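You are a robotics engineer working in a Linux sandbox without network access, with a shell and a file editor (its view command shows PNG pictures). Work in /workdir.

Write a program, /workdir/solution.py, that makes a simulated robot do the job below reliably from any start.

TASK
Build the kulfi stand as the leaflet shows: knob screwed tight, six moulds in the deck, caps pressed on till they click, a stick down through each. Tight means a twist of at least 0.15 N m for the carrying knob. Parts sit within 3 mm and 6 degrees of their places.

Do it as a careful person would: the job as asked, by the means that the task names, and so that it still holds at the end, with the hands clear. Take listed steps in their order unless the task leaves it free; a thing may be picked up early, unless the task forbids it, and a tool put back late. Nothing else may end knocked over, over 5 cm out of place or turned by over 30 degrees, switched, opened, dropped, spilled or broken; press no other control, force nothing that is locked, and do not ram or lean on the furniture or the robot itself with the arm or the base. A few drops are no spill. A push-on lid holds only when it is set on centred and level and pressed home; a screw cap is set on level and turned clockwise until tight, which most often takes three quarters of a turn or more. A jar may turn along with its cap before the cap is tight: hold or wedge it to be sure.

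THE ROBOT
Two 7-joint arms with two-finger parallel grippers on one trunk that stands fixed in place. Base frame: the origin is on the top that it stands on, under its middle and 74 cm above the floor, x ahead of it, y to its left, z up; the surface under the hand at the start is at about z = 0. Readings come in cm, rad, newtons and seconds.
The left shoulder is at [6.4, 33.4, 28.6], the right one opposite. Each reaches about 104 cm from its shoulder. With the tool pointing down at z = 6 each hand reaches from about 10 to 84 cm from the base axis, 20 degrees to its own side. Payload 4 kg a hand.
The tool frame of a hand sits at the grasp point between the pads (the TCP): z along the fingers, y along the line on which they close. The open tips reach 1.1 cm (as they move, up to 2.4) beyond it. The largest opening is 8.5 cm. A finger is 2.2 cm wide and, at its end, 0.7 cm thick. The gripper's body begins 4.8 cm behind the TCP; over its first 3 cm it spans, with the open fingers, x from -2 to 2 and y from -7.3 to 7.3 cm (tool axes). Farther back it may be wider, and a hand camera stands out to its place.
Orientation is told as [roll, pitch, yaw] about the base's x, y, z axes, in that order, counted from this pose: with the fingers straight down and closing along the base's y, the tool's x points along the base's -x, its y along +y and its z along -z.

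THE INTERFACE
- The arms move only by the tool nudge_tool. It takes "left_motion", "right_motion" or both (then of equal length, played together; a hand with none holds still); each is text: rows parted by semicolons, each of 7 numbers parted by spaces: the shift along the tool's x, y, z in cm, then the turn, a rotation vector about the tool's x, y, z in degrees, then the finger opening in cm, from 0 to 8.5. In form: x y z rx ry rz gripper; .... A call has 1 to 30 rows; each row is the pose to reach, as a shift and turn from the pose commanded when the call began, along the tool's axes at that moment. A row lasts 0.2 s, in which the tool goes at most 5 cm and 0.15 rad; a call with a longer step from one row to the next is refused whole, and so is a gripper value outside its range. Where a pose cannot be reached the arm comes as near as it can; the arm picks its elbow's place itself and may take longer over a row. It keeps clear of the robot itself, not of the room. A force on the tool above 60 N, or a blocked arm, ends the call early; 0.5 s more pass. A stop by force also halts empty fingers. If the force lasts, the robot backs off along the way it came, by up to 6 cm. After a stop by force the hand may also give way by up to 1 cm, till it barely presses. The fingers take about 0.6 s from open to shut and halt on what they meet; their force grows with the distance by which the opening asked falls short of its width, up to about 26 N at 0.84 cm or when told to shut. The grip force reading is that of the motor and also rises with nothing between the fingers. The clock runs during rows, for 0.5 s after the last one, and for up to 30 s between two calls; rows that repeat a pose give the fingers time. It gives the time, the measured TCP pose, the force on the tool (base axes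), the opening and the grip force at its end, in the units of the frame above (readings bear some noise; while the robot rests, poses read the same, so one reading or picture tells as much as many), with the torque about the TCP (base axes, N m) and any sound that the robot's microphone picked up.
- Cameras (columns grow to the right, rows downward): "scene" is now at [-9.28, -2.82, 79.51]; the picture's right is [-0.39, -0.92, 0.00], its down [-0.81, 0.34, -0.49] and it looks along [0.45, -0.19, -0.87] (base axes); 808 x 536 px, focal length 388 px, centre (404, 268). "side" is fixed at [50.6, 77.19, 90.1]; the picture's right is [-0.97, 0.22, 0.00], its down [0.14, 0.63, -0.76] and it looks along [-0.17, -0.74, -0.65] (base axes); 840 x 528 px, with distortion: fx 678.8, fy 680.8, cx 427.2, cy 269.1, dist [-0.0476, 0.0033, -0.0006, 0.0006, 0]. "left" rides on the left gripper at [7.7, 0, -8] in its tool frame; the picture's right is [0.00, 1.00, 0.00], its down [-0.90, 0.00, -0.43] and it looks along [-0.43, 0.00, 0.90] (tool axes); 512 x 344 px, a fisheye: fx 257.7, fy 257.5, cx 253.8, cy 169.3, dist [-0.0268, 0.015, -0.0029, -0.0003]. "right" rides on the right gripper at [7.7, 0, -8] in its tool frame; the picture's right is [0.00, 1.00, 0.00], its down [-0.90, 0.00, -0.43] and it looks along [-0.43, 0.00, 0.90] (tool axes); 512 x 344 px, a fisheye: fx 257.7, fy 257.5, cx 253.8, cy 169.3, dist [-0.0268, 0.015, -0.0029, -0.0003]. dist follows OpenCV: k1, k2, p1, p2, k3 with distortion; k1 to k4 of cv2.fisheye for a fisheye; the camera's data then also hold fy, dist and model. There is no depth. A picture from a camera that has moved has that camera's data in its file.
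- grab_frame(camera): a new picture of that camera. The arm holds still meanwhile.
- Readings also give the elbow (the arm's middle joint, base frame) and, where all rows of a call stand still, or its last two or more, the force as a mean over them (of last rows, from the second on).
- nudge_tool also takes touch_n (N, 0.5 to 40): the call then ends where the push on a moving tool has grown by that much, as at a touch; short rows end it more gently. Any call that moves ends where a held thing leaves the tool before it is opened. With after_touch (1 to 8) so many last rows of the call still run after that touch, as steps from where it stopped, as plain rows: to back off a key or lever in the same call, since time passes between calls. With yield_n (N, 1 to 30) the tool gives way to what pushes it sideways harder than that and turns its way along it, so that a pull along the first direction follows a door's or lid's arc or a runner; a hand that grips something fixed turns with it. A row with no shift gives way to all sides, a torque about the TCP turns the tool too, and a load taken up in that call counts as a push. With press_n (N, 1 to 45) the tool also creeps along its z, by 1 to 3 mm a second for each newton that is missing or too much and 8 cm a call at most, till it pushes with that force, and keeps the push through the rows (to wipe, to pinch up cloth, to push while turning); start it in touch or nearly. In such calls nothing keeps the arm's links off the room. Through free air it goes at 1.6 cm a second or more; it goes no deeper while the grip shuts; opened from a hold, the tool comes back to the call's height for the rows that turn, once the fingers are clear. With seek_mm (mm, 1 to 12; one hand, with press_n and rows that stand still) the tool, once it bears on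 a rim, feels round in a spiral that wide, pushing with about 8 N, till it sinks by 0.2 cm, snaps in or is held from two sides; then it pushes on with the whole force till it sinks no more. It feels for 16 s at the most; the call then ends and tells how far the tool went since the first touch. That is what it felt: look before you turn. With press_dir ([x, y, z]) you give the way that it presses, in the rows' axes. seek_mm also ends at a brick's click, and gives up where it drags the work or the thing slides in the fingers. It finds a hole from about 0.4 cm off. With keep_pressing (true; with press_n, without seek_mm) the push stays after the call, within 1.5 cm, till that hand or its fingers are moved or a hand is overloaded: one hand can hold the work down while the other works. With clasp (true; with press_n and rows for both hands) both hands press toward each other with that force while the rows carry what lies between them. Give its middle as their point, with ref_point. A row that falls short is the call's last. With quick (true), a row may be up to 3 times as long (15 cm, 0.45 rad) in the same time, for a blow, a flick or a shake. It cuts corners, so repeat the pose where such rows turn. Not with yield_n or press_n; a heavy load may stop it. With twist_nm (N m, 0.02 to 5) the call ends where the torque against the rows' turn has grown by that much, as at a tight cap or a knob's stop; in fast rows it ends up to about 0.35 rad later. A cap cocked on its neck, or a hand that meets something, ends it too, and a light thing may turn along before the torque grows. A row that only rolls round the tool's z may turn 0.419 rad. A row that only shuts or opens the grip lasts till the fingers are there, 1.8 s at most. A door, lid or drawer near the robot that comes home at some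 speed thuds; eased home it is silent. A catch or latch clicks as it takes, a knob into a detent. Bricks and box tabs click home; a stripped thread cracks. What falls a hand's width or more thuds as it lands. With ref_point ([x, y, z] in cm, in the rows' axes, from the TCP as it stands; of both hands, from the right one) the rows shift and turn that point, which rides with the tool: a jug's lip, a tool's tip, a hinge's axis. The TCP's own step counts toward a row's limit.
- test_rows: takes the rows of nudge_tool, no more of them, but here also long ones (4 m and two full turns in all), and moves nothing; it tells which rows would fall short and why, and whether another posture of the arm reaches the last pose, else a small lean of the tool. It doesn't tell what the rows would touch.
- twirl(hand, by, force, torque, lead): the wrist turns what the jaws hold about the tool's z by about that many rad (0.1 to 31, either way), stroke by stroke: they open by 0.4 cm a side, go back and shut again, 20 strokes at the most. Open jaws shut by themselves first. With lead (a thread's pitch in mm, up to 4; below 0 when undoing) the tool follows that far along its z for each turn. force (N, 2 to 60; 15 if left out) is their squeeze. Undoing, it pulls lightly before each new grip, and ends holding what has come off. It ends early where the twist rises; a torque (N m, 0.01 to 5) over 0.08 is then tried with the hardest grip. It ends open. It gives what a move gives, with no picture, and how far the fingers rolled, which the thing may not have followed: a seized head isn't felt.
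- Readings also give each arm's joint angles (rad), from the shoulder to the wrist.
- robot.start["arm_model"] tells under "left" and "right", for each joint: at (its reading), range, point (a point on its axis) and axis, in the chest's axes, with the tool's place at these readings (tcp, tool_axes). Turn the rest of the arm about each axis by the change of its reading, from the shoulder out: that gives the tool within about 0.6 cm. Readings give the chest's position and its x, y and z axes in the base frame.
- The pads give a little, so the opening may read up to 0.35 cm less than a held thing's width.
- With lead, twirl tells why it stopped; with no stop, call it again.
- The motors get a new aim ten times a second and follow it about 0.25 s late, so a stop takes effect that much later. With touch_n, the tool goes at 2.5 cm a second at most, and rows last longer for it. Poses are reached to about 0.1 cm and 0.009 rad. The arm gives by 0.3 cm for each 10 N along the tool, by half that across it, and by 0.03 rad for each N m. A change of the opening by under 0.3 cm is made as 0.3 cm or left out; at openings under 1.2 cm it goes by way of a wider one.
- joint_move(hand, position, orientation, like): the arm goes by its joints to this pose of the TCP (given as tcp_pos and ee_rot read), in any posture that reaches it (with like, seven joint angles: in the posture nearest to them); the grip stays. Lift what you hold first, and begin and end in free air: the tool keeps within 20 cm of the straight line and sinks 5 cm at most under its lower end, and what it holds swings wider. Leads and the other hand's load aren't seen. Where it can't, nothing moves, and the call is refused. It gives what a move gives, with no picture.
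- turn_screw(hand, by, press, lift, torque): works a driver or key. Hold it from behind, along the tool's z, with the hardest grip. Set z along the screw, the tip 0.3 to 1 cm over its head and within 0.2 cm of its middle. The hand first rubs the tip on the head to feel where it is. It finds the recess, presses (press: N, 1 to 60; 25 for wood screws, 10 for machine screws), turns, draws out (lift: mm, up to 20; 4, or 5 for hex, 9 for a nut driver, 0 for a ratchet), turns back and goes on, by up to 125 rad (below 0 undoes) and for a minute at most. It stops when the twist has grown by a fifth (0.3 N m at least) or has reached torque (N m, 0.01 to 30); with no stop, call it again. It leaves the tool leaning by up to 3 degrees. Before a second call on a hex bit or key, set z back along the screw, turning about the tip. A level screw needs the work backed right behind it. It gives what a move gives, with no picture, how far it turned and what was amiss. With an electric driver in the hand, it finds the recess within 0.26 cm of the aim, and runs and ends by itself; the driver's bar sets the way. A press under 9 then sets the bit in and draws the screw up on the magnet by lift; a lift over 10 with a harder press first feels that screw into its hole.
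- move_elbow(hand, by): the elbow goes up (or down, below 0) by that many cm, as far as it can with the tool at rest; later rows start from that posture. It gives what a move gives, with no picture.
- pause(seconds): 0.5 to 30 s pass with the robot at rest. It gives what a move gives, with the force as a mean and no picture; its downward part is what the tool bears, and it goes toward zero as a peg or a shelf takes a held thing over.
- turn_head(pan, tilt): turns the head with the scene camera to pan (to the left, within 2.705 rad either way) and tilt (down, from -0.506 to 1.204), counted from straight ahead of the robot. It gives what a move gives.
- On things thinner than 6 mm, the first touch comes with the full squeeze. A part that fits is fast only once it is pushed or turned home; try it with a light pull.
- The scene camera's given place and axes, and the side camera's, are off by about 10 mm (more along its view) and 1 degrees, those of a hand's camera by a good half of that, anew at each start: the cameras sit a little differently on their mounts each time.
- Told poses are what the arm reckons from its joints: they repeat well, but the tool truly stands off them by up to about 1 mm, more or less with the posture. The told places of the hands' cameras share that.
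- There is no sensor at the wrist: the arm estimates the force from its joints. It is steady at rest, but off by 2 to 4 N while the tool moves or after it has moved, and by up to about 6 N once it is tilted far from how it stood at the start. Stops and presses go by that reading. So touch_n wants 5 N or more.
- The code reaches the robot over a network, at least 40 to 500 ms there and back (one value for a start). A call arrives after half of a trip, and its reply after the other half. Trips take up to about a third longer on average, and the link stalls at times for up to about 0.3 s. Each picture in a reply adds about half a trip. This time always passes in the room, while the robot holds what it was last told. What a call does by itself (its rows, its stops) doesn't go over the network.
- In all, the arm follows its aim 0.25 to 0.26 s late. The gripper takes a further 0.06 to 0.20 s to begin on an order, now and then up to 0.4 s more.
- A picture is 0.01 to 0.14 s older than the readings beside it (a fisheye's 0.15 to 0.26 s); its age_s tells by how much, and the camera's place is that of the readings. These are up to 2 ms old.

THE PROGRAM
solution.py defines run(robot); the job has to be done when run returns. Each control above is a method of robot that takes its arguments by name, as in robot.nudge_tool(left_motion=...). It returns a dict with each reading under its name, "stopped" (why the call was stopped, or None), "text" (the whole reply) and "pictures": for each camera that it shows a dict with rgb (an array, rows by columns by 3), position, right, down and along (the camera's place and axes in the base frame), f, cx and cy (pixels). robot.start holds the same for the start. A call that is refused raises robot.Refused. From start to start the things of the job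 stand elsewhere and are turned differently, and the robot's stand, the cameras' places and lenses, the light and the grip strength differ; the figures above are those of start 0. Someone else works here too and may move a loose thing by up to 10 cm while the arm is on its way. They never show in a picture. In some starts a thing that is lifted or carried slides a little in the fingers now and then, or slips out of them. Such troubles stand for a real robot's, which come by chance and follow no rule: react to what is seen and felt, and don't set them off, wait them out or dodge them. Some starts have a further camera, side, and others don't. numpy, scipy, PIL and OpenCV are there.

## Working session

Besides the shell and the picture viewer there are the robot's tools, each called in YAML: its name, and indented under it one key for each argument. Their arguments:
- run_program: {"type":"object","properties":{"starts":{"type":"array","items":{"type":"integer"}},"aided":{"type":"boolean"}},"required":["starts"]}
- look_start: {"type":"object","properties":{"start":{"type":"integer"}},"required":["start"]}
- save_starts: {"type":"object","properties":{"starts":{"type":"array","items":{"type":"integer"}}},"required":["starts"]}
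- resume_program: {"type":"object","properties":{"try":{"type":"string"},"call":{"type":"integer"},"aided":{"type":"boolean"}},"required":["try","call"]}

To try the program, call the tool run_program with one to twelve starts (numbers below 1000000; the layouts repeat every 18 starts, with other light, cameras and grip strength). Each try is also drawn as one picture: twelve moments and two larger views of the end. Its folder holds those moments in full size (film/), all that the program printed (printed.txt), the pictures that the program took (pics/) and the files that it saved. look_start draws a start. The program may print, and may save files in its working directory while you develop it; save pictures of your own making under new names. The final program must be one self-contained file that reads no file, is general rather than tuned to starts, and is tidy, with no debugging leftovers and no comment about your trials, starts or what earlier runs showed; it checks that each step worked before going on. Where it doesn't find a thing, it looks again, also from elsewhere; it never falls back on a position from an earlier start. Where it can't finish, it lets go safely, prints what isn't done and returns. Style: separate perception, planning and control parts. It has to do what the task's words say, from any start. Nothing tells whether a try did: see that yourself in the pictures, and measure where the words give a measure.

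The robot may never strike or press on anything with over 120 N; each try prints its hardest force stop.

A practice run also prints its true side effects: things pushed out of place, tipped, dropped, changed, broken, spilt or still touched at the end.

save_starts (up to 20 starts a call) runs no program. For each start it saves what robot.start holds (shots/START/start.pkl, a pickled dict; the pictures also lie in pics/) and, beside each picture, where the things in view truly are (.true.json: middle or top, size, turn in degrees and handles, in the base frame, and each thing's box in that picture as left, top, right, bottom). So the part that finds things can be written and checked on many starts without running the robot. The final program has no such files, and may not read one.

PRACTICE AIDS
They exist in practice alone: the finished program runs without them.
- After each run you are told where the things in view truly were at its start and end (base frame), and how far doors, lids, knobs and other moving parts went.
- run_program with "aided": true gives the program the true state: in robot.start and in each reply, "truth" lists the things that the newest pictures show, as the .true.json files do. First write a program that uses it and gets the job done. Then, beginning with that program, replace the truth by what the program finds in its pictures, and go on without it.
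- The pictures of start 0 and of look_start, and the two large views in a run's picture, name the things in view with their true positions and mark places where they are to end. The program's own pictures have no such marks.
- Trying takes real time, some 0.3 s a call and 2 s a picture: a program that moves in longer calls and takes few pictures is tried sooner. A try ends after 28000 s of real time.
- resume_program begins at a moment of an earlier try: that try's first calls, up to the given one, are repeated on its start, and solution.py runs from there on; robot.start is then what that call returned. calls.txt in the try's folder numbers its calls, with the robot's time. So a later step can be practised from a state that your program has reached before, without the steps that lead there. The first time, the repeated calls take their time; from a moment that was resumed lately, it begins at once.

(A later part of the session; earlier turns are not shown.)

run_program:
  starts: [90,91,92,93,94,95,96,97,98,99,100,101]

```text
start 90: the program ran to its end; ended at 911 s after 576 calls; force stops 0; side effects: none; picture: runs/032_start90/film.png
truly, at the start (base frame, cm): kulfi stand base middle [37.8, -23.0, 4.4], turned -90.0 degrees; six-hole deck middle [48.6, 7.3, 1.1], turned -91.0 degrees; kulfi mould middle [7.6, -13.6, 4.3], turned -82.0 degrees; bamboo stick middle [47.2, -48.8, 7.4], turned 85.0 degrees; kulfi mould middle [47.4, -6.7, 4.3], turned -73.0 degrees; bamboo stick middle [46.8, -53.3, 7.4], turned 85.0 degrees; kulfi mould middle [9.5, 3.3, 4.3], turned 13.0 degrees; bamboo stick middle [46.4, -57.7, 7.4], turned 85.0 degrees; kulfi mould middle [32.0, 1.2, 4.3], turned -90.0 degrees; bamboo stick middle [51.2, -49.1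, 7.4], turned 85.0 degrees; kulfi mould middle [39.9, -9.3, 4.3], turned 159.0 degrees; bamboo stick middle [50.8, -53.6, 7.4], turned 85.0 degrees; kulfi mould middle [25.9, -3.0, 4.3], turned -86.0 degrees; bamboo stick middle [50.4, -58.1, 7.4], turned 85.0 degrees; carrying knob middle [42.8, -39.4, 1.4], turned -77.0 degrees; mould cap middle [15.2, -24.1, 1.0], turned 163.0 degrees
truly, at the end (base frame, cm): kulfi stand base middle [37.7, -22.9, 4.4], turned -92.0 degrees; six-hole deck middle [37.8, -23.0, 6.5], turned -120.0 degrees; kulfi mould middle [37.7, -29.7, 4.9], turned 132.0 degrees; bamboo stick middle [43.4, -19.6, 7.8], turned 153.0 degrees; kulfi mould middle [43.4, -19.7, 4.9], turned -86.0 degrees; bamboo stick middle [37.7, -16.4, 7.8], turned 117.0 degrees; kulfi mould middle [43.5, -26.2, 4.9], turned -75.0 degrees; bamboo stick middle [37.7, -29.6, 7.8], turned 117.0 degrees; kulfi mould middle [32.0, -26.4, 4.9], turned -82.0 degrees; bamboo stick middle [43.4, -26.2, 7.8], turned 138.0 degrees; kulfi mould middle [37.7, -16.4, 4.9], turned -137.0 degrees; bamboo stick middle [32.1, -19.7, 7.8], turned 160.0 degrees; kulfi mould middle [32.0, -19.8, 4.9], turned -139.0 degrees; bamboo stick middle [32.1, -26.3, 7.8], turned 115.0 degrees; carrying knob middle [37.7, -22.9, 9.0], turned 45.0 degrees; mould cap middle [32.0, -19.8, 9.4], turned 165.0 degrees
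Setback: the cap has slipped out of the fingers.
The kulfi stand is built.

start 91: the program ran to its end; ended at 965 s after 553 calls; force stops 0; side effects: none; picture: runs/032_start91/film.png
truly, at the start (base frame, cm): kulfi stand base middle [35.0, -19.8, 4.4], turned -89.0 degrees; six-hole deck middle [45.3, 6.9, 1.1], turned -91.0 degrees; kulfi mould middle [9.7, -12.1, 4.3], turned 161.0 degrees; bamboo stick middle [39.4, -38.7, 7.4], turned 96.0 degrees; kulfi mould middle [48.5, -12.6, 4.3], turned 166.0 degrees; bamboo stick middle [39.8, -43.2, 7.4], turned 96.0 degrees; kulfi mould middle [29.6, 5.4, 4.3], turned -44.0 degrees; bamboo stick middle [40.3, -47.7, 7.4], turned 96.0 degrees; kulfi mould middle [27.8, -4.0, 4.3], turned 117.0 degrees; bamboo stick middle [43.4, -38.3, 7.4], turned 96.0 degrees; kulfi mould middle [28.5, -36.4, 4.3], turned -134.0 degrees; bamboo stick middle [43.8, -42.8, 7.4], turned 96.0 degrees; kulfi mould middle [10.9, -1.8, 4.3], turned -61.0 degrees; bamboo stick middle [44.2, -47.3, 7.4], turned 96.0 degrees; carrying knob middle [12.4, -42.6, 1.4], turned 106.0 degrees; mould cap middle [50.9, -31.3, 1.0], turned 93.0 degrees
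truly, at the end (base frame, cm): kulfi stand base middle [34.6, -19.6, 4.4], turned -94.0 degrees; six-hole deck middle [34.6, -19.6, 6.5], turned -116.0 degrees; kulfi mould middle [35.1, -26.2, 4.9], turned 27.0 degrees; bamboo stick middle [40.4, -22.5, 7.8], turned 123.0 degrees; kulfi mould middle [40.4, -22.5, 4.9], turned 134.0 degrees; bamboo stick middle [34.0, -13.0, 7.8], turned 148.0 degrees; kulfi mould middle [34.1, -12.9, 4.9], turned -160.0 degrees; bamboo stick middle [29.2, -23.4, 7.8], turned 128.0 degrees; kulfi mould middle [39.9, -16.0, 4.9], turned 124.0 degrees; bamboo stick middle [39.9, -16.0, 7.8], turned 141.0 degrees; kulfi mould middle [28.5, -16.7, 4.9], turned -137.0 degrees; bamboo stick middle [35.2, -26.1, 7.8], turned 124.0 degrees; kulfi mould middle [29.2, -23.4, 4.9], turned -27.0 degrees; bamboo stick middle [28.6, -16.7, 7.8], turned 153.0 degrees; carrying knob middle [34.6, -19.6, 9.0], turned -115.0 degrees; mould cap middle [34.1, -12.9, 9.4], turned -61.0 degrees
The kulfi stand is built.

start 92: the program ran to its end; ended at 882 s after 551 calls; force stops 0; side effects: none; picture: runs/032_start92/film.png
truly, at the start (base frame, cm): kulfi stand base middle [42.0, 0.9, 4.4], turned -1.0 degrees; six-hole deck middle [41.6, 33.4, 1.1], turned 94.0 degrees; kulfi mould middle [13.8, 8.1, 4.3], turned 149.0 degrees; bamboo stick middle [42.4, -17.7, 7.4], turned 92.0 degrees; kulfi mould middle [10.1, 22.1, 4.3], turned 158.0 degrees; bamboo stick middle [42.6, -22.2, 7.4], turned 92.0 degrees; kulfi mould middle [24.0, 38.3, 4.3], turned -9.0 degrees; bamboo stick middle [42.8, -26.7, 7.4], turned 92.0 degrees; kulfi mould middle [36.3, 18.6, 4.3], turned 132.0 degrees; bamboo stick middle [46.4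, -17.5, 7.4], turned 92.0 degrees; kulfi mould middle [27.1, 7.6, 4.3], turned -106.0 degrees; bamboo stick middle [46.6, -22.0, 7.4], turned 92.0 degrees; kulfi mould middle [25.5, 14.7, 4.3], turned 85.0 degrees; bamboo stick middle [46.8, -26.5, 7.4], turned 92.0 degrees; carrying knob middle [31.1, -12.4, 1.4], turned 66.0 degrees; mould cap middle [25.7, -29.0, 1.0], turned 113.0 degrees
truly, at the end (base frame, cm): kulfi stand base middle [42.0, 0.8, 4.4], turned -4.0 degrees; six-hole deck middle [42.0, 0.8, 6.5], turned 50.0 degrees; kulfi mould middle [36.9, 4.9, 4.9], turned -143.0 degrees; bamboo stick middle [47.0, -3.5, 7.8], turned 82.0 degrees; kulfi mould middle [40.9, -5.7, 4.9], turned 145.0 degrees; bamboo stick middle [40.9, -5.7, 7.8], turned 120.0 degrees; kulfi mould middle [35.9, -1.5, 4.9], turned -154.0 degrees; bamboo stick middle [43.0, 7.3, 7.8], turned 127.0 degrees; kulfi mould middle [48.2, 3.1, 4.9], turned 29.0 degrees; bamboo stick middle [48.2, 3.1, 7.8], turned 111.0 degrees; kulfi mould middle [47.1, -3.5, 4.9], turned -99.0 degrees; bamboo stick middle [36.9, 4.9, 7.8], turned 82.0 degrees; kulfi mould middle [43.1, 7.3, 4.9], turned 55.0 degrees; bamboo stick middle [35.9, -1.4, 7.8], turned 128.0 degrees; carrying knob middle [42.0, 0.8, 9.0], turned -169.0 degrees; mould cap middle [35.9, -1.5, 9.4], turned -108.0 degrees
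The kulfi stand is built.

start 93: the program ran to its end; ended at 853 s after 535 calls; force stops 0; side effects: none; picture: runs/032_start93/film.png
truly, at the start (base frame, cm): kulfi stand base middle [37.4, -17.7, 4.4], turned -88.0 degrees; six-hole deck middle [45.3, 12.2, 1.1], turned -91.0 degrees; kulfi mould middle [24.6, 21.0, 4.3], turned -4.0 degrees; bamboo stick middle [44.8, -32.9, 7.4], turned 82.0 degrees; kulfi mould middle [11.5, -4.5, 4.3], turned 37.0 degrees; bamboo stick middle [44.2, -37.4, 7.4], turned 82.0 degrees; kulfi mould middle [3.5, 8.1, 4.3], turned 88.0 degrees; bamboo stick middle [43.5, -41.8, 7.4], turned 82.0 degrees; kulfi mould middle [21.5, 0.6, 4.3], turned -179.0 degrees; bamboo stick middle [48.7, -33.4, 7.4], turned 82.0 degrees; kulfi mould middle [23.0, 7.5, 4.3], turned 133.0 degrees; bamboo stick middle [48.1, -37.9, 7.4], turned 82.0 degrees; kulfi mould middle [42.6, -1.9, 4.3], turned 132.0 degrees; bamboo stick middle [47.5, -42.4, 7.4], turned 82.0 degrees; carrying knob middle [49.6, -2.6, 1.4], turned -16.0 degrees; mould cap middle [18.4, -34.3, 1.0], turned -34.0 degrees
truly, at the end (base frame, cm): kulfi stand base middle [37.2, -17.5, 4.4], turned -92.0 degrees; six-hole deck middle [37.3, -17.5, 6.5], turned -122.0 degrees; kulfi mould middle [31.4, -20.7, 4.9], turned -14.0 degrees; bamboo stick middle [43.0, -14.4, 7.8], turned 74.0 degrees; kulfi mould middle [31.6, -14.1, 4.9], turned 21.0 degrees; bamboo stick middle [37.0, -24.1, 7.8], turned 110.0 degrees; kulfi mould middle [37.0, -24.1, 4.9], turned 99.0 degrees; bamboo stick middle [37.4, -10.9, 7.8], turned 139.0 degrees; kulfi mould middle [43.0, -14.4, 4.9], turned 177.0 degrees; bamboo stick middle [42.7, -21.0, 7.8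], turned 100.0 degrees; kulfi mould middle [37.4, -10.9, 4.9], turned 179.0 degrees; bamboo stick middle [31.6, -14.1, 7.8], turned 89.0 degrees; kulfi mould middle [42.7, -20.9, 4.9], turned 87.0 degrees; bamboo stick middle [31.4, -20.7, 7.8], turned 96.0 degrees; carrying knob middle [37.2, -17.5, 9.0], turned -46.0 degrees; mould cap middle [31.4, -20.7, 9.4], turned 95.0 degrees
The kulfi stand is built.

start 94: the program ran to its end; ended at 1010 s after 547 calls; force stops 0; side effects: none; picture: runs/032_start94/film.png
truly, at the start (base frame, cm): kulfi stand base middle [41.7, -30.2, 4.4], turned 166.0 degrees; six-hole deck middle [47.7, 1.3, 1.1], turned -92.0 degrees; kulfi mould middle [26.1, -17.3, 4.3], turned -158.0 degrees; bamboo stick middle [43.3, -45.6, 7.4], turned 92.0 degrees; kulfi mould middle [26.4, -26.3, 4.3], turned -97.0 degrees; bamboo stick middle [43.5, -50.1, 7.4], turned 92.0 degrees; kulfi mould middle [16.5, -13.7, 4.3], turned 152.0 degrees; bamboo stick middle [43.6, -54.6, 7.4], turned 92.0 degrees; kulfi mould middle [26.4, 7.9, 4.3], turned 44.0 degrees; bamboo stick middle [47.3, -45.5, 7.4], turned 92.0 degrees; kulfi mould middle [26.1, -5.1, 4.3], turned -60.0 degrees; bamboo stick middle [47.5, -50.0, 7.4], turned 92.0 degrees; kulfi mould middle [10.9, 0.0, 4.3], turned -112.0 degrees; bamboo stick middle [47.6, -54.5, 7.4], turned 92.0 degrees; carrying knob middle [25.8, -32.6, 1.4], turned 5.0 degrees; mould cap middle [27.0, -50.9, 1.0], turned -116.0 degrees
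truly, at the end (base frame, cm): kulfi stand base middle [41.6, -30.2, 4.4], turned 163.0 degrees; six-hole deck middle [41.7, -30.2, 6.5], turned -129.0 degrees; kulfi mould middle [47.8, -27.7, 4.9], turned 173.0 degrees; bamboo stick middle [46.8, -34.3, 7.8], turned 109.0 degrees; kulfi mould middle [40.6, -36.6, 4.9], turned -178.0 degrees; bamboo stick middle [42.8, -23.6, 7.8], turned 96.0 degrees; kulfi mould middle [46.8, -34.2, 4.9], turned 75.0 degrees; bamboo stick middle [36.5, -26.0, 7.8], turned 133.0 degrees; kulfi mould middle [36.5, -26.0, 4.9], turned -31.0 degrees; bamboo stick middle [47.8, -27.7, 7.8], turned 115.0 degrees; kulfi mould middle [42.7, -23.6, 4.9], turned -177.0 degrees; bamboo stick middle [40.7, -36.6, 7.8], turned 165.0 degrees; kulfi mould middle [35.5, -32.5, 4.9], turned -109.0 degrees; bamboo stick middle [35.5, -32.5, 7.8], turned 107.0 degrees; carrying knob middle [41.6, -30.2, 9.0], turned -178.0 degrees; mould cap middle [47.8, -27.7, 9.4], turned -89.0 degrees
The kulfi stand is built.

start 95: the program ran to its end; ended at 908 s after 548 calls; force stops 0; side effects: none; picture: runs/032_start95/film.png
truly, at the start (base frame, cm): kulfi stand base middle [39.5, -41.4, 4.4], turned 173.0 degrees; six-hole deck middle [45.5, -7.4, 1.1], turned -93.0 degrees; kulfi mould middle [34.9, -23.0, 4.3], turned -85.0 degrees; bamboo stick middle [42.9, -57.5, 7.4], turned 84.0 degrees; kulfi mould middle [15.2, -6.4, 4.3], turned 51.0 degrees; bamboo stick middle [42.4, -62.0, 7.4], turned 84.0 degrees; kulfi mould middle [24.8, -24.8, 4.3], turned -130.0 degrees; bamboo stick middle [42.0, -66.4, 7.4], turned 84.0 degrees; kulfi mould middle [29.2, -9.0, 4.3], turned 89.0 degrees; bamboo stick middle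 [46.9, -57.9, 7.4], turned 84.0 degrees; kulfi mould middle [21.5, -34.4, 4.3], turned -21.0 degrees; bamboo stick middle [46.4, -62.4, 7.4], turned 84.0 degrees; kulfi mould middle [12.6, -20.7, 4.3], turned -29.0 degrees; bamboo stick middle [45.9, -66.8, 7.4], turned 84.0 degrees; carrying knob middle [51.5, -75.8, 1.4], turned -154.0 degrees; mould cap middle [24.6, -75.2, 1.0], turned 0.0 degrees
truly, at the end (base frame, cm): kulfi stand base middle [39.5, -41.5, 4.4], turned 169.0 degrees; six-hole deck middle [39.5, -41.5, 6.5], turned -144.0 degrees; kulfi mould middle [46.0, -40.7, 4.9], turned -114.0 degrees; bamboo stick middle [46.0, -40.7, 7.8], turned 108.0 degrees; kulfi mould middle [35.5, -36.1, 4.9], turned -49.0 degrees; bamboo stick middle [37.0, -47.6, 7.8], turned 134.0 degrees; kulfi mould middle [32.9, -42.2, 4.9], turned -118.0 degrees; bamboo stick middle [33.0, -42.2, 7.8], turned 108.0 degrees; kulfi mould middle [42.1, -35.4, 4.9], turned -41.0 degrees; bamboo stick middle [43.4, -46.9, 7.8], turned 118.0 degrees; kulfi mould middle [43.3, -46.8, 4.9], turned 23.0 degrees; bamboo stick middle [42.1, -35.5, 7.8], turned 70.0 degrees; kulfi mould middle [36.9, -47.6, 4.9], turned -174.0 degrees; bamboo stick middle [35.6, -36.1, 7.8], turned 118.0 degrees; carrying knob middle [39.5, -41.5, 9.0], turned -158.0 degrees; mould cap middle [36.9, -47.6, 9.4], turned 29.0 degrees
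The kulfi stand is built.

start 96: the program ran to its end; ended at 1091 s after 572 calls; force stops 0; side effects: none; picture: runs/032_start96/film.png
truly, at the start (base frame, cm): kulfi stand base middle [35.6, -6.0, 4.4], turned -88.0 degrees; six-hole deck middle [43.1, 27.2, 1.1], turned -93.0 degrees; kulfi mould middle [11.9, -0.5, 4.3], turned -129.0 degrees; bamboo stick middle [35.9, -27.4, 7.4], turned 98.0 degrees; kulfi mould middle [13.9, 20.3, 4.3], turned -56.0 degrees; bamboo stick middle [36.5, -31.9, 7.4], turned 98.0 degrees; kulfi mould middle [17.2, 13.0, 4.3], turned -72.0 degrees; bamboo stick middle [37.2, -36.3, 7.4], turned 98.0 degrees; kulfi mould middle [20.6, 0.0, 4.3], turned -126.0 degrees; bamboo stick middle [39.8, -26.8, 7.4], turned 98.0 degrees; kulfi mould middle [36.9, 9.5, 4.3], turned 88.0 degrees; bamboo stick middle [40.5, -31.3, 7.4], turned 98.0 degrees; kulfi mould middle [25.0, 19.6, 4.3], turned -167.0 degrees; bamboo stick middle [41.1, -35.7, 7.4], turned 98.0 degrees; carrying knob middle [44.8, 9.4, 1.4], turned -82.0 degrees; mould cap middle [11.0, -9.4, 1.0], turned 70.0 degrees
truly, at the end (base frame, cm): kulfi stand base middle [35.5, -5.9, 4.4], turned -89.0 degrees; six-hole deck middle [35.5, -5.9, 6.5], turned -138.0 degrees; kulfi mould middle [29.0, -7.4, 4.9], turned -43.0 degrees; bamboo stick middle [39.8, -10.7, 7.8], turned -156.0 degrees; kulfi mould middle [39.8, -10.8, 4.9], turned -17.0 degrees; bamboo stick middle [37.4, 0.4, 7.8], turned 159.0 degrees; kulfi mould middle [30.9, -1.0, 4.9], turned -36.0 degrees; bamboo stick middle [33.4, -12.2, 7.8], turned 121.0 degrees; kulfi mould middle [37.4, 0.3, 4.9], turned -157.0 degrees; bamboo stick middle [41.9, -4.6, 7.8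], turned 126.0 degrees; kulfi mould middle [41.9, -4.6, 4.9], turned 111.0 degrees; bamboo stick middle [31.0, -1.0, 7.8], turned -176.0 degrees; kulfi mould middle [33.4, -12.2, 4.9], turned 146.0 degrees; bamboo stick middle [29.0, -7.3, 7.8], turned 157.0 degrees; carrying knob middle [35.5, -5.9, 9.0], turned 97.0 degrees; mould cap middle [37.4, 0.3, 9.4], turned -30.0 degrees
The kulfi stand is built.

start 97: the program ran to its end; ended at 948 s after 537 calls; force stops 0; side effects: none; picture: runs/032_start97/film.png
truly, at the start (base frame, cm): kulfi stand base middle [40.9, -30.0, 4.4], turned -97.0 degrees; six-hole deck middle [48.4, 1.8, 1.1], turned -90.0 degrees; kulfi mould middle [23.7, 5.4, 4.3], turned 60.0 degrees; bamboo stick middle [41.9, -48.8, 7.4], turned 93.0 degrees; kulfi mould middle [18.3, -10.5, 4.3], turned -156.0 degrees; bamboo stick middle [42.1, -53.3, 7.4], turned 93.0 degrees; kulfi mould middle [28.0, -7.9, 4.3], turned -41.0 degrees; bamboo stick middle [42.3, -57.8, 7.4], turned 93.0 degrees; kulfi mould middle [39.7, -12.6, 4.3], turned 13.0 degrees; bamboo stick middle [45.9, -48.6, 7.4], turned 93.0 degrees; kulfi mould middle [49.1, -13.2, 4.3], turned -49.0 degrees; bamboo stick middle [46.1, -53.1, 7.4], turned 93.0 degrees; kulfi mould middle [25.9, -19.5, 4.3], turned -11.0 degrees; bamboo stick middle [46.3, -57.6, 7.4], turned 93.0 degrees; carrying knob middle [51.8, -44.1, 1.4], turned 125.0 degrees; mould cap middle [27.5, -63.9, 1.0], turned -107.0 degrees
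truly, at the end (base frame, cm): kulfi stand base middle [40.9, -30.0, 4.4], turned -98.0 degrees; six-hole deck middle [41.0, -30.0, 6.5], turned -128.0 degrees; kulfi mould middle [39.9, -36.5, 4.9], turned 47.0 degrees; bamboo stick middle [47.0, -27.6, 7.8], turned 124.0 degrees; kulfi mould middle [34.8, -32.4, 4.9], turned -167.0 degrees; bamboo stick middle [40.0, -36.5, 7.8], turned 152.0 degrees; kulfi mould middle [35.7, -25.9, 4.9], turned -98.0 degrees; bamboo stick middle [34.9, -32.4, 7.8], turned 117.0 degrees; kulfi mould middle [47.0, -27.7, 4.9], turned 39.0 degrees; bamboo stick middle [46.1, -34.1, 7.8], turned 124.0 degrees; kulfi mould middle [46.1, -34.1, 4.9], turned -87.0 degrees; bamboo stick middle [42.0, -23.5, 7.8], turned 133.0 degrees; kulfi mould middle [42.0, -23.5, 4.9], turned -109.0 degrees; bamboo stick middle [35.7, -25.8, 7.8], turned 137.0 degrees; carrying knob middle [40.9, -30.0, 9.0], turned 163.0 degrees; mould cap middle [42.0, -23.5, 9.4], turned -72.0 degrees
The kulfi stand is built.

start 98: the program ran to its end; ended at 878 s after 533 calls; force stops 0; side effects: none; picture: runs/032_start98/film.png
truly, at the start (base frame, cm): kulfi stand base middle [36.8, -29.0, 4.4], turned -91.0 degrees; six-hole deck middle [42.7, 2.5, 1.1], turned -97.0 degrees; kulfi mould middle [18.1, -18.2, 4.3], turned -157.0 degrees; bamboo stick middle [43.3, -49.4, 7.4], turned 95.0 degrees; kulfi mould middle [31.2, -12.6, 4.3], turned 130.0 degrees; bamboo stick middle [43.7, -53.9, 7.4], turned 95.0 degrees; kulfi mould middle [1.3, -12.7, 4.3], turned 7.0 degrees; bamboo stick middle [44.0, -58.4, 7.4], turned 95.0 degrees; kulfi mould middle [14.8, -36.5, 4.3], turned 74.0 degrees; bamboo stick middle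 [47.3, -49.1, 7.4], turned 95.0 degrees; kulfi mould middle [38.9, -12.3, 4.3], turned 81.0 degrees; bamboo stick middle [47.7, -53.5, 7.4], turned 95.0 degrees; kulfi mould middle [24.4, -0.3, 4.3], turned 86.0 degrees; bamboo stick middle [48.0, -58.0, 7.4], turned 95.0 degrees; carrying knob middle [55.8, -59.3, 1.4], turned 154.0 degrees; mould cap middle [27.6, -46.8, 1.0], turned 0.0 degrees
truly, at the end (base frame, cm): kulfi stand base middle [36.8, -29.0, 4.4], turned -91.0 degrees; six-hole deck middle [36.9, -29.1, 6.5], turned -136.0 degrees; kulfi mould middle [30.3, -30.7, 4.9], turned -167.0 degrees; bamboo stick middle [43.3, -27.6, 7.8], turned 128.0 degrees; kulfi mould middle [38.6, -22.7, 4.9], turned 17.0 degrees; bamboo stick middle [35.0, -35.4, 7.8], turned 143.0 degrees; kulfi mould middle [41.3, -33.8, 4.9], turned -53.0 degrees; bamboo stick middle [30.3, -30.7, 7.8], turned 123.0 degrees; kulfi mould middle [35.0, -35.4, 4.9], turned 27.0 degrees; bamboo stick middle [41.3, -33.9, 7.8], turned 125.0 degrees; kulfi mould middle [43.2, -27.6, 4.9], turned 56.0 degrees; bamboo stick middle [38.7, -22.7, 7.8], turned 127.0 degrees; kulfi mould middle [32.3, -24.3, 4.9], turned 8.0 degrees; bamboo stick middle [32.3, -24.3, 7.8], turned 144.0 degrees; carrying knob middle [36.8, -29.0, 9.0], turned -80.0 degrees; mould cap middle [43.2, -27.6, 9.4], turned 74.0 degrees
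The kulfi stand is built.

start 99: the program ran to its end; ended at 1036 s after 570 calls; force stops 0; side effects: none; picture: runs/032_start99/film.png
truly, at the start (base frame, cm): kulfi stand base middle [39.5, -9.2, 4.4], turned -86.0 degrees; six-hole deck middle [49.5, 23.2, 1.1], turned -89.0 degrees; kulfi mould middle [33.6, 9.8, 4.3], turned -12.0 degrees; bamboo stick middle [34.7, -32.4, 7.4], turned 100.0 degrees; kulfi mould middle [40.8, 6.4, 4.3], turned 6.0 degrees; bamboo stick middle [35.4, -36.8, 7.4], turned 100.0 degrees; kulfi mould middle [29.7, 21.7, 4.3], turned -106.0 degrees; bamboo stick middle [36.2, -41.3, 7.4], turned 100.0 degrees; kulfi mould middle [18.5, -7.0, 4.3], turned -6.0 degrees; bamboo stick middle [38.6, -31.7, 7.4], turned 100.0 degrees; kulfi mould middle [14.5, 6.0, 4.3], turned 66.0 degrees; bamboo stick middle [39.4, -36.1, 7.4], turned 100.0 degrees; kulfi mould middle [22.5, 10.3, 4.3], turned -11.0 degrees; bamboo stick middle [40.2, -40.6, 7.4], turned 100.0 degrees; carrying knob middle [46.4, -27.8, 1.4], turned 0.0 degrees; mould cap middle [15.2, -44.3, 1.0], turned 49.0 degrees
truly, at the end (base frame, cm): kulfi stand base middle [39.4, -9.1, 4.4], turned -91.0 degrees; six-hole deck middle [39.4, -9.1, 6.5], turned -130.0 degrees; kulfi mould middle [45.5, -6.9, 4.9], turned -25.0 degrees; bamboo stick middle [44.5, -13.4, 7.8], turned 161.0 degrees; kulfi mould middle [44.4, -13.4, 4.9], turned -27.0 degrees; bamboo stick middle [40.6, -2.6, 7.8], turned 150.0 degrees; kulfi mould middle [38.2, -15.7, 4.9], turned -122.0 degrees; bamboo stick middle [33.2, -11.4, 7.8], turned 162.0 degrees; kulfi mould middle [34.3, -4.9, 4.9], turned -82.0 degrees; bamboo stick middle [45.6, -6.8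, 7.8], turned 131.0 degrees; kulfi mould middle [33.1, -11.4, 4.9], turned 38.0 degrees; bamboo stick middle [38.3, -15.7, 7.8], turned 167.0 degrees; kulfi mould middle [40.5, -2.7, 4.9], turned 29.0 degrees; bamboo stick middle [34.3, -4.9, 7.8], turned 157.0 degrees; carrying knob middle [39.4, -9.1, 9.0], turned 64.0 degrees; mould cap middle [34.3, -4.9, 9.4], turned 135.0 degrees
The kulfi stand is built.

start 100: the program ran to its end; ended at 1144 s after 624 calls; force stops 0; side effects: none; picture: runs/032_start100/film.png
truly, at the start (base frame, cm): kulfi stand base middle [39.7, -54.0, 4.4], turned -170.0 degrees; six-hole deck middle [48.4, -17.2, 1.1], turned -97.0 degrees; kulfi mould middle [13.7, -20.9, 4.3], turned 14.0 degrees; bamboo stick middle [42.8, -70.5, 7.4], turned 90.0 degrees; kulfi mould middle [34.9, -33.0, 4.3], turned -53.0 degrees; bamboo stick middle [42.8, -75.0, 7.4], turned 90.0 degrees; kulfi mould middle [28.4, -13.4, 4.3], turned -6.0 degrees; bamboo stick middle [42.8, -79.5, 7.4], turned 90.0 degrees; kulfi mould middle [23.8, -28.7, 4.3], turned 108.0 degrees; bamboo stick middle [46.8, -70.5, 7.4], turned 90.0 degrees; kulfi mould middle [16.8, -7.5, 4.3], turned -136.0 degrees; bamboo stick middle [46.8, -75.0, 7.4], turned 90.0 degrees; kulfi mould middle [23.8, -42.8, 4.3], turned 114.0 degrees; bamboo stick middle [46.8, -79.5, 7.4], turned 90.0 degrees; carrying knob middle [46.9, -35.8, 1.4], turned -15.0 degrees; mould cap middle [26.4, -75.7, 1.0], turned 133.0 degrees
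truly, at the end (base frame, cm): kulfi stand base middle [39.7, -53.7, 4.4], turned -173.0 degrees; six-hole deck middle [39.7, -53.7, 6.5], turned -152.0 degrees; kulfi mould middle [42.9, -59.4, 4.9], turned -80.0 degrees; bamboo stick middle [43.2, -47.9, 7.8], turned 116.0 degrees; kulfi mould middle [46.3, -53.8, 4.9], turned -82.0 degrees; bamboo stick middle [42.9, -59.4, 7.8], turned 103.0 degrees; kulfi mould middle [43.2, -48.0, 4.9], turned -91.0 degrees; bamboo stick middle [36.3, -59.2, 7.8], turned 101.0 degrees; kulfi mould middle [36.2, -59.2, 4.9], turned 8.0 degrees; bamboo stick middle [46.3, -53.8, 7.8], turned 104.0 degrees; kulfi mould middle [36.6, -47.9, 4.9], turned 131.0 degrees; bamboo stick middle [36.6, -47.8, 7.8], turned 132.0 degrees; kulfi mould middle [33.0, -53.4, 4.9], turned 174.0 degrees; bamboo stick middle [33.0, -53.4, 7.8], turned 104.0 degrees; carrying knob middle [39.7, -53.7, 9.0], turned 78.0 degrees; mould cap middle [43.2, -48.0, 9.4], turned 167.0 degrees
Setback: the mould isn't where it was.
The kulfi stand is built.

start 101: the program ran to its end; ended at 1002 s after 624 calls; force stops 0; side effects: none; picture: runs/032_start101/film.png
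truly, at the start (base frame, cm): kulfi stand base middle [40.3, -20.8, 4.4], turned -87.0 degrees; six-hole deck middle [51.4, 13.1, 1.1], turned -94.0 degrees; kulfi mould middle [25.1, -24.6, 4.3], turned 179.0 degrees; bamboo stick middle [44.2, -37.1, 7.4], turned 99.0 degrees; kulfi mould middle [29.5, 4.2, 4.3], turned 32.0 degrees; bamboo stick middle [44.9, -41.6, 7.4], turned 99.0 degrees; kulfi mould middle [8.2, 18.5, 4.3], turned -173.0 degrees; bamboo stick middle [45.5, -46.0, 7.4], turned 99.0 degrees; kulfi mould middle [26.1, -34.8, 4.3], turned -122.0 degrees; bamboo stick middle [48.1, -36.5, 7.4], turned 99.0 degrees; kulfi mould middle [40.0, -3.5, 4.3], turned -23.0 degrees; bamboo stick middle [48.8, -40.9, 7.4], turned 99.0 degrees; kulfi mould middle [23.8, -7.0, 4.3], turned -173.0 degrees; bamboo stick middle [49.5, -45.4, 7.4], turned 99.0 degrees; carrying knob middle [13.4, -40.1, 1.4], turned -160.0 degrees; mould cap middle [25.3, -16.1, 1.0], turned 175.0 degrees
truly, at the end (base frame, cm): kulfi stand base middle [40.4, -20.8, 4.4], turned -87.0 degrees; six-hole deck middle [40.4, -20.9, 6.5], turned -124.0 degrees; kulfi mould middle [34.4, -23.9, 4.9], turned -152.0 degrees; bamboo stick middle [46.3, -18.0, 7.8], turned 126.0 degrees; kulfi mould middle [35.0, -17.2, 4.9], turned -33.0 degrees; bamboo stick middle [39.9, -27.4, 7.8], turned 155.0 degrees; kulfi mould middle [45.9, -24.5, 4.9], turned 150.0 degrees; bamboo stick middle [34.4, -23.8, 7.8], turned 151.0 degrees; kulfi mould middle [39.9, -27.4, 4.9], turned -180.0 degrees; bamboo stick middle [45.9, -24.6, 7.8], turned 135.0 degrees; kulfi mould middle [46.2, -18.0, 4.9], turned -44.0 degrees; bamboo stick middle [40.9, -14.3, 7.8], turned 114.0 degrees; kulfi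 mould middle [40.8, -14.3, 4.9], turned 67.0 degrees; bamboo stick middle [35.0, -17.2, 7.8], turned 143.0 degrees; carrying knob middle [40.4, -20.8, 9.0], turned 24.0 degrees; mould cap middle [45.9, -24.5, 9.4], turned 99.0 degrees
Setback: the knob has slid in the fingers.
The kulfi stand is built.
```

```bash
cd /workdir && cmp solution.py solution_final_032.py.bak && echo same && wc -l solution.py && ls runs | tail -20 && ls runs/032_start90 && ls runs/032_start90/pics | tail -5
```

```text
same
2292 solution.py
027_start89
028_start70
029_start70
030_start70
031_start70
031_start74
031_start82
031_start87
032_start100
032_start101
032_start90
032_start91
032_start92
032_start93
032_start94
032_start95
032_start96
032_start97
032_start98
032_start99
calls.txt
film
film.png
pics
printed.txt
solution.py
613_right.png
619_right.json
619_right.png
626_right.json
626_right.png
```

```bash
cd /workdir && cat > t_last.py <<'E'
import glob, cv2, numpy as np
ims=[]
for s in range(90,102):
    fs=sorted(glob.glob(f'runs/032_start{s}/pics/*t.png'), key=lambda f:int(f.split('/')[-1].split('_')[0]))
    im=cv2.imread(fs[-1]); cv2.putText(im,f'{s} {fs[-1].split("/")[-1]}',(5,20),0,0.6,(0,255,255),2); ims.append(im)
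rows=[np.hstack(ims[i:i+3]) for i in range(0,12,3)]
cv2.imwrite('v/last.png',np.vstack(rows))
E
python t_last.py; for s in 96 97 98 100 101; do echo == $s; cat runs/032_start$s/printed.txt; done
```

```text
== 96
The kulfi stand is built.
== 97
The kulfi stand is built.
== 98
The kulfi stand is built.
== 100
Setback: the mould isn't where it was.
The kulfi stand is built.
== 101
Setback: the knob has slid in the fingers.
The kulfi stand is built.
```

View /workdir/v/last.png

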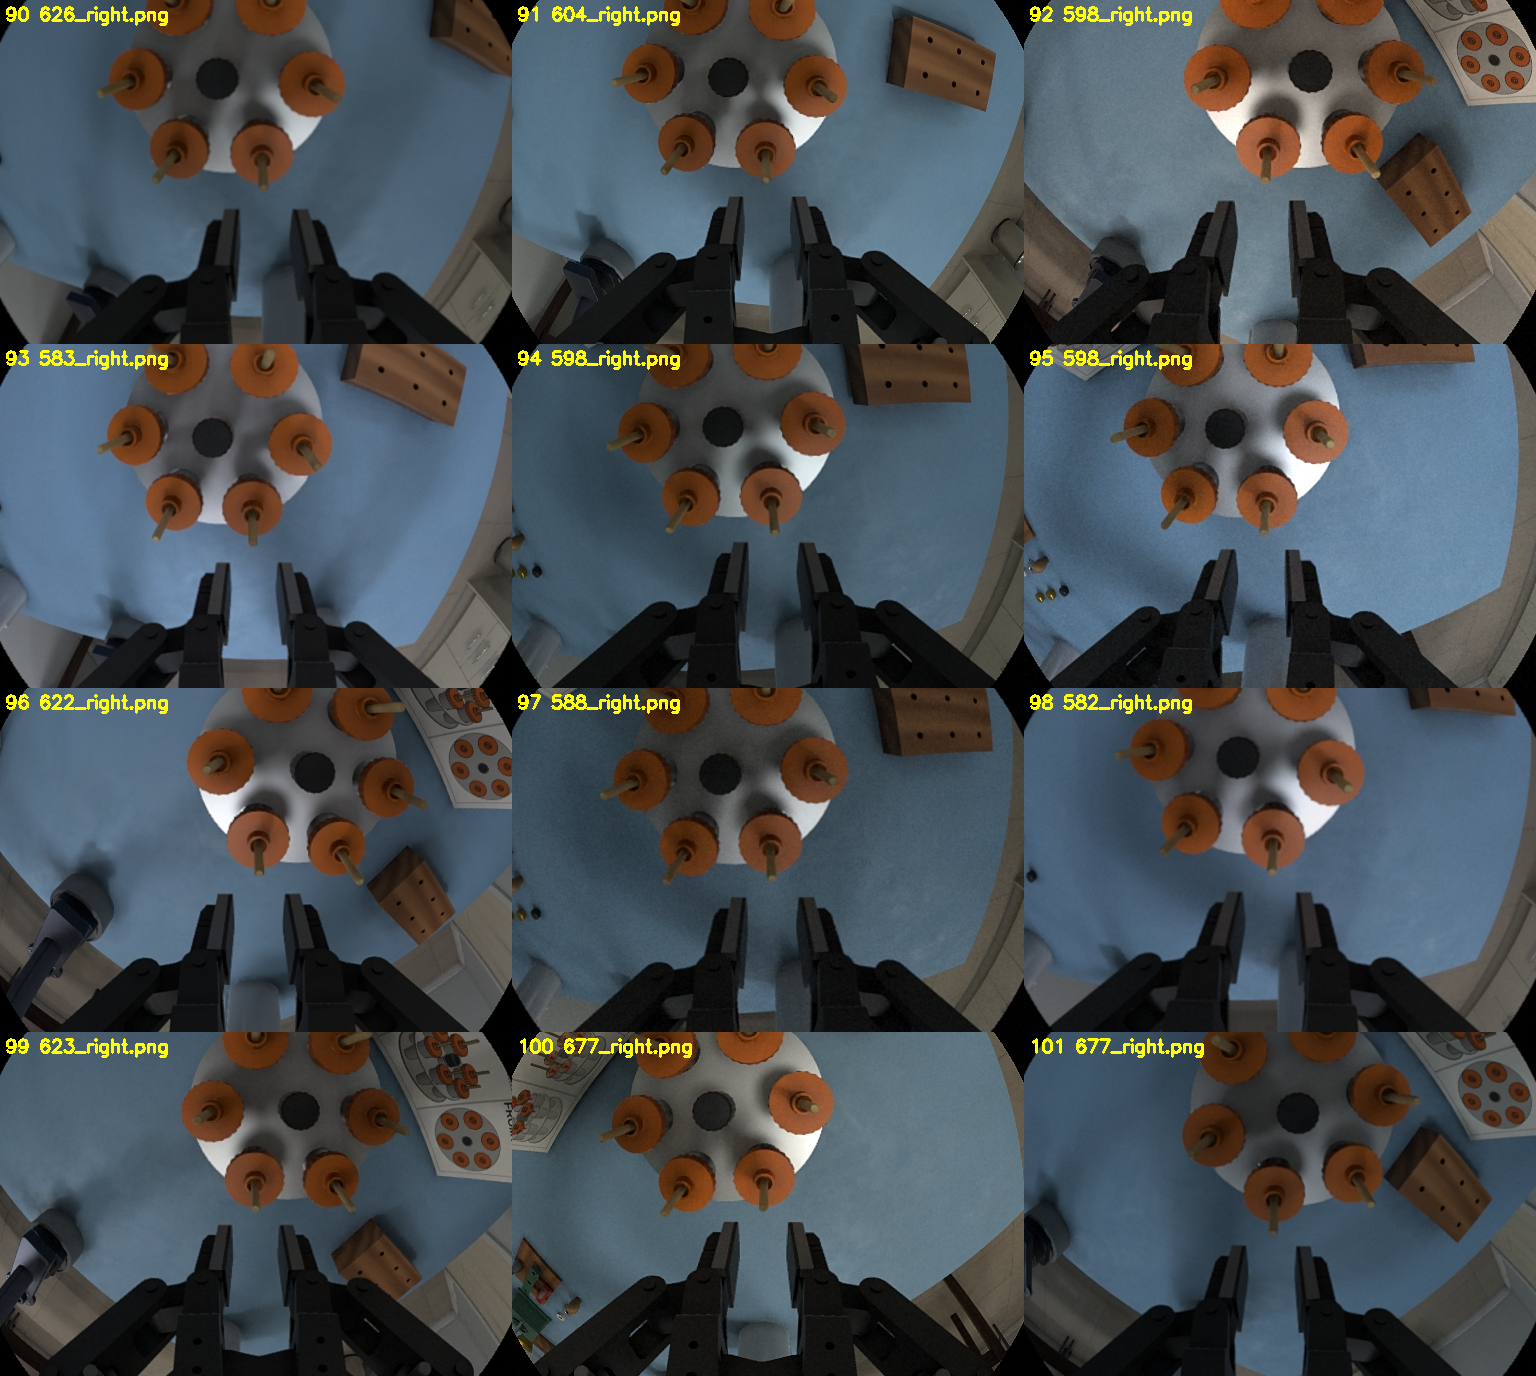

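```bash
cd /workdir && grep -n "def tighten" -A75 solution.py | head -170; ls; cat runs/030_start70/solution.py | head -60
```

```text
2216:    def tighten(self, deck):
2217-        """Turns the knob on in short steps. Tells whether the stand turns along, which takes over twice the twist asked."""
2218-        self.scene.confirm(deck, self.arm.look())
2219-        yaw = deck.yaw
2220-        for _ in range(4):
2221-            self.arm.roll(0.13, 0.02, 0.07)
2222-            if self.scene.confirm(deck, self.arm.look()) and yaw - deck.yaw > 0.045:
2223-                return True
2224-        return False
2225-
2226-    def let_go(self, xy, onto):
2227-        held = self.arm.release()
2228-        thing = self.scene.add(Thing(held.kind, np.array(xy), held.yaw, HOME[held.kind], built=True), onto)
2229-        self.arm.rise(6.0)
2230-        return thing
2231-
2232-    # ---- the whole
2233-
2234-    def work(self):
2235-        """Takes step after step, and after a setback tries again from where things then are."""
2236-        setbacks = idle = 0
2237-        while step := self.next_step():
2238-            fitted = sum(thing.built for thing in self.scene.things)
2239-            try:
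2240-                step()
2241-            except Trouble as trouble:
2242-                print(f"Setback: {trouble}.")
2243-                self.lost = trouble.thing if isinstance(trouble, Lost) else self.lost
2244-                setbacks += 1
2245-                self.back_off()
2246-            idle += 1
2247-            if sum(thing.built for thing in self.scene.things) > fitted:
2248-                setbacks = idle = 0
2249-            if setbacks > self.ATTEMPTS or idle > 5 * self.ATTEMPTS:
2250-                raise Hopeless("the same step fails again and again")
2251-
2252-    def back_off(self):
2253-        """Lifts the hand a little. If the robot's own body keeps it from rising, the hand draws away from that."""
2254-        arm = self.arm
2255-        lift, height = float(np.clip(36.0 - arm.pose.pos[2], 0.5, 5.0)), arm.pose.pos[2]
2256-        try:
2257-            arm.rise(lift)
2258-            if arm.pose.pos[2] < height + lift - 1.0:
2259-                offsets = arm.pose.pos[:2] - TRUNK[:, :2]
2260-                away = (offsets / np.linalg.norm(offsets, axis=1, keepdims=True) ** 3).sum(axis=0)
2261-                arm.slide(at_height(5.0 * normed(away), 0.0))
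2262-        except Lost as lost:
2263-            self.lost = lost.thing
2264-
2265-    def withdraw(self):
2266-        """Puts down what is still held and takes the hand away from the work."""
2267-        arm = self.arm
2268-        with suppress(Trouble):
2269-            if arm.load:
2270-                self.put_aside()
2271-        with suppress(Trouble):
2272-            if arm.load:
2273-                arm.lower(arm.carried().hull()[:, 2].min() + 0.5)
2274-                arm.release()
2275-        try:
2276-            self.park()
2277-        except Trouble:
2278-            with suppress(Trouble):
2279-                arm.rise(max(32.0 - arm.pose.pos[2], 0.5))
2280-
2281-    def run(self):
2282-        try:
2283-            self.work()
2284-            print("The kulfi stand is built.")
2285-        except (Hopeless, Trouble) as reason:
2286-            lacking = (f"{kind.count - len(self.scene.built(kind))} x {kind.name}" for kind in self.undone())
2287-            print(f"Stopped: {reason}. Not fitted: {', '.join(lacking)}.")
2288-        self.withdraw()
2289-
2290-
2291-def run(robot):
base.py
cal_r0.npy
ds.py
e1.py
e2.py
e3.py
e5.py
ed.py
kin0.py
lg.sh
lib.py
m1.py
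m2.py
m3.py
mk.sh
mock.sh
p1.py
p2.py
p3.py
p4.py
picof.py
pics
replay.py
runs
shots
show.py
solution.py
solution_final_026.py.bak
solution_final_032.py.bak
src
src_v1
src_v2
src_v3
src_v4
src_v5
src_v6
start0
t_blk.py
t_cal.py
t_col.py
t_crop.py
t_find.py
t_gr.py
t_k2.py
t_kl.py
t_kn.py
t_kn2.py
t_last.py
t_map.py
t_mock.py
t_pics.py
t_plan.py
t_push.py
t_q.py
t_q2.py
t_resc.py
t_resc2.py
t_ring.py
t_sheet.py
t_sl.py
t_stat.py
t_stray.py
t_tr.py
t_turn.py
t_v.py
t_v2.py
t_v3.py
t_v4.py
t_w.py
t_x.py
v
vis0.py
x_drop.py
import numpy as np
def run(robot):
    def rows(a, w, n=2, z=0): return "; ".join([f"0 0 {z} 0 0 {a} {w}"] * n)
    def say(tag, o):
        T = [t["yaw"] for t in o.get("truth", []) if "knob" in t["name"] or "base" in t["name"]]
        print(tag, "Mz %.2f Fz %.0f" % (o["right_moment"][2], o["right_force"][2]), "yaw %.0f" % np.degrees(o["right_ee_rot"][2]), T,
              [l for l in o["text"].split("\n") if "heard" in l], o["stopped"] or "")
    say("shut", robot.nudge_tool(right_motion=rows(0, 0)))
    say("undo", robot.nudge_tool(right_motion=rows(-20, 0)))
    say("down", robot.nudge_tool(right_motion=rows(0, 0, 3, 0.8)))
    for k in range(36): say("do", robot.nudge_tool(right_motion=rows(4, 0, 1)))
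```

```bash
cd /workdir && grep -n "twist_nm\|twirl" runs/032_start96/calls.txt | cut -c1-200 | head -50
```

```text
(no output)
```

```bash
cd /workdir && sed -n 2150,2232p solution.py; head -5 runs/032_start96/calls.txt; cat runs/029_start70/solution.py; cat runs/028_start70/solution.py
```

```text
        deep = kind in (MOULD, STICK)
        inside = HOME[kind] + 2.5 if deep else HOME[kind] + 1.5 if kind is DECK else ENTRY[kind] - 0.25
        step, hover = self.SEARCH_STEP[kind], ENTRY[kind] + (2.5 if deep else 0.7)
        for offset in search_pattern(step)[:deep if arm.slid else None]:
            arm.go(arm.aim.shifted(at_height(site() + offset, hover) - arm.foot))
            arm.centre(site() + offset, step / 2)
            met = arm.lower(arm.foot[2] - HOME[kind] + 0.6)
            if met and HOME[kind] + 1.5 < arm.foot[2] < ENTRY[kind] - 1.0:
                met = arm.lower(arm.foot[2] - HOME[kind] + 0.6, 8.0)
            if not met:
                arm.rise(hover - arm.foot[2])
                break
            if arm.foot[2] < inside:
                return
            hover = max(arm.foot[2], ENTRY[kind]) + 0.7
            arm.rise(hover - arm.foot[2])
        why = "has slid in the fingers" if arm.slid else "didn't go in"
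        self.put_aside()
        raise Trouble(f"the {kind.name} {why}")

    def sight(self, guide, site):
        """Measures the guide, looking past the held part, and ends high over the site."""
        arm, kind = self.arm, self.arm.load.kind
        twist = self.STROKE / 2 if kind is KNOB else 0.0 if kind is DECK else to_polar(arm.hand, arm.aim)[3]
        for _ in range(3):
            planned_at = site()
            choice = self.planner.hold(arm.hand, arm.load, planned_at, HOME[kind], None, twist, kind in (KNOB, DECK))
            if choice is None:
                self.put_aside()
                raise Trouble(f"the {arm.hand} hand can't reach the stand")
            tallest = max(t.foot + t.kind.height for t in self.scene.things if t.built or t.kind is BASE)
            above = choice.pose.raised(tallest + 2.7 - HOME[kind])
            aside = [0.0, 19.0 * -INWARD[arm.hand], -5.0] if kind is DECK else [-5.0, 0.0, 0.0]
            if abs(above.lean) > 0.3 or not self.measure(guide, self.views_from([above.shifted(above.axes @ aside)])):
                self.inspect(guide)
            if distance(planned_at, site()) < 1.0:
                self.travel(above.shifted([*(site() - planned_at), 0.0]))
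                if arm.slid:
                    arm.look()
                return
        raise Trouble("the stand doesn't keep its place")

    def screw(self, deck):
        """Turns the knob clockwise, stroke by stroke, till it is tight.

        The twist is only estimated, so its stops are put to the test. Fingers that slip on a tight knob fail
        that test; then several stops running will do, more of them before the thread's whole turn is made.
        """
        arm, turned_in, stops = self.arm, 0.0, 0
        while turned_in < 1.6 * self.THREAD:
            start = arm.aim
            step = 0.2 if turned_in < 0.8 * self.THREAD else 0.15
            angle = arm.roll(self.STROKE, self.STROKE * self.PITCH / (2 * np.pi), step, twist_nm=2 * TIGHT)
            stops = stops + 1 if angle < 0.6 else int(angle < self.STROKE)
            if stops >= 2:
                if self.tighten(deck) or stops >= (3 if turned_in > self.THREAD else 5):
                    return
                angle = start.turn_to(arm.aim)[2]
            turned_in += angle
            knob = arm.release()
            arm.roll(-angle, 0.0, 0.2)
            arm.go(start.at(z=arm.pose.pos[2]))
            if not arm.seize(knob, KNOB.width):
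                raise Lost(knob, "has come off")
        raise Trouble("the knob doesn't get tight")

    def tighten(self, deck):
        """Turns the knob on in short steps. Tells whether the stand turns along, which takes over twice the twist asked."""
        self.scene.confirm(deck, self.arm.look())
        yaw = deck.yaw
        for _ in range(4):
            self.arm.roll(0.13, 0.02, 0.07)
            if self.scene.confirm(deck, self.arm.look()) and yaw - deck.yaw > 0.045:
                return True
        return False

    def let_go(self, xy, onto):
        held = self.arm.release()
        thing = self.scene.add(Thing(held.kind, np.array(xy), held.yaw, HOME[held.kind], built=True), onto)
        self.arm.rise(6.0)
        return thing

    # ---- the whole
1 0.9 s nudge_tool
2 9.0 s joint_move
3 10.8 s nudge_tool
4 19.1 s joint_move
5 20.7 s nudge_tool
import numpy as np
def run(robot):
    def rows(a, w, n=3): return "; ".join([f"0 0 0 0 0 {a} {w}"] * n)
    def say(tag, o):
        T = [t["yaw"] for t in o.get("truth", []) if "knob" in t["name"] or "base" in t["name"]]
        ps = [robot.pause(seconds=1.0)["right_moment"][2] for _ in range(4)]
        print(tag, "%.2f | %.3f sd %.2f" % (o["right_moment"][2], np.mean(ps), np.std(ps)), "yaw %.1f" % np.degrees(o["right_ee_rot"][2]), T)
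    for k in range(3): say("air cw", robot.nudge_tool(right_motion=rows(4, 4.8)))
    for k in range(3): say("air ccw", robot.nudge_tool(right_motion=rows(-4, 4.8)))
    say("shut", robot.nudge_tool(right_motion=rows(0, 0)))
    for k in range(4): say("on", robot.nudge_tool(right_motion=rows(2.5, 0)))
    for k in range(6): say("undo", robot.nudge_tool(right_motion=rows(-5, 0)))
    for k in range(5): say("undo", robot.nudge_tool(right_motion=rows(-20, 0)))
    for k in range(22): say("do", robot.nudge_tool(right_motion=rows(15 if k < 4 else 5, 0)))
import numpy as np
def run(robot):
    print("start", robot.start["right_tcp_pos"], robot.start["right_width"])
    def say(tag, o):
        T = {t["name"]: t["yaw"] for t in o.get("truth", []) if "knob" in t["name"] or "base" in t["name"]}
        print(tag, "Mz %.2f" % o["right_moment"][2], "w", o["right_width"], "yaw %.1f" % np.degrees(o["right_ee_rot"][2]), T)
    say("open", robot.nudge_tool(right_motion="0 0 0 0 0 0 4.8; 0 0 0 0 0 0 4.8"))
    say("shut", robot.nudge_tool(right_motion="0 0 0 0 0 0 0; 0 0 0 0 0 0 0"))
    for k in range(8):
        say(k, robot.nudge_tool(right_motion="0 0 0 0 0 2.5 0; 0 0 0 0 0 2.5 0; 0 0 0 0 0 2.5 0"))
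```

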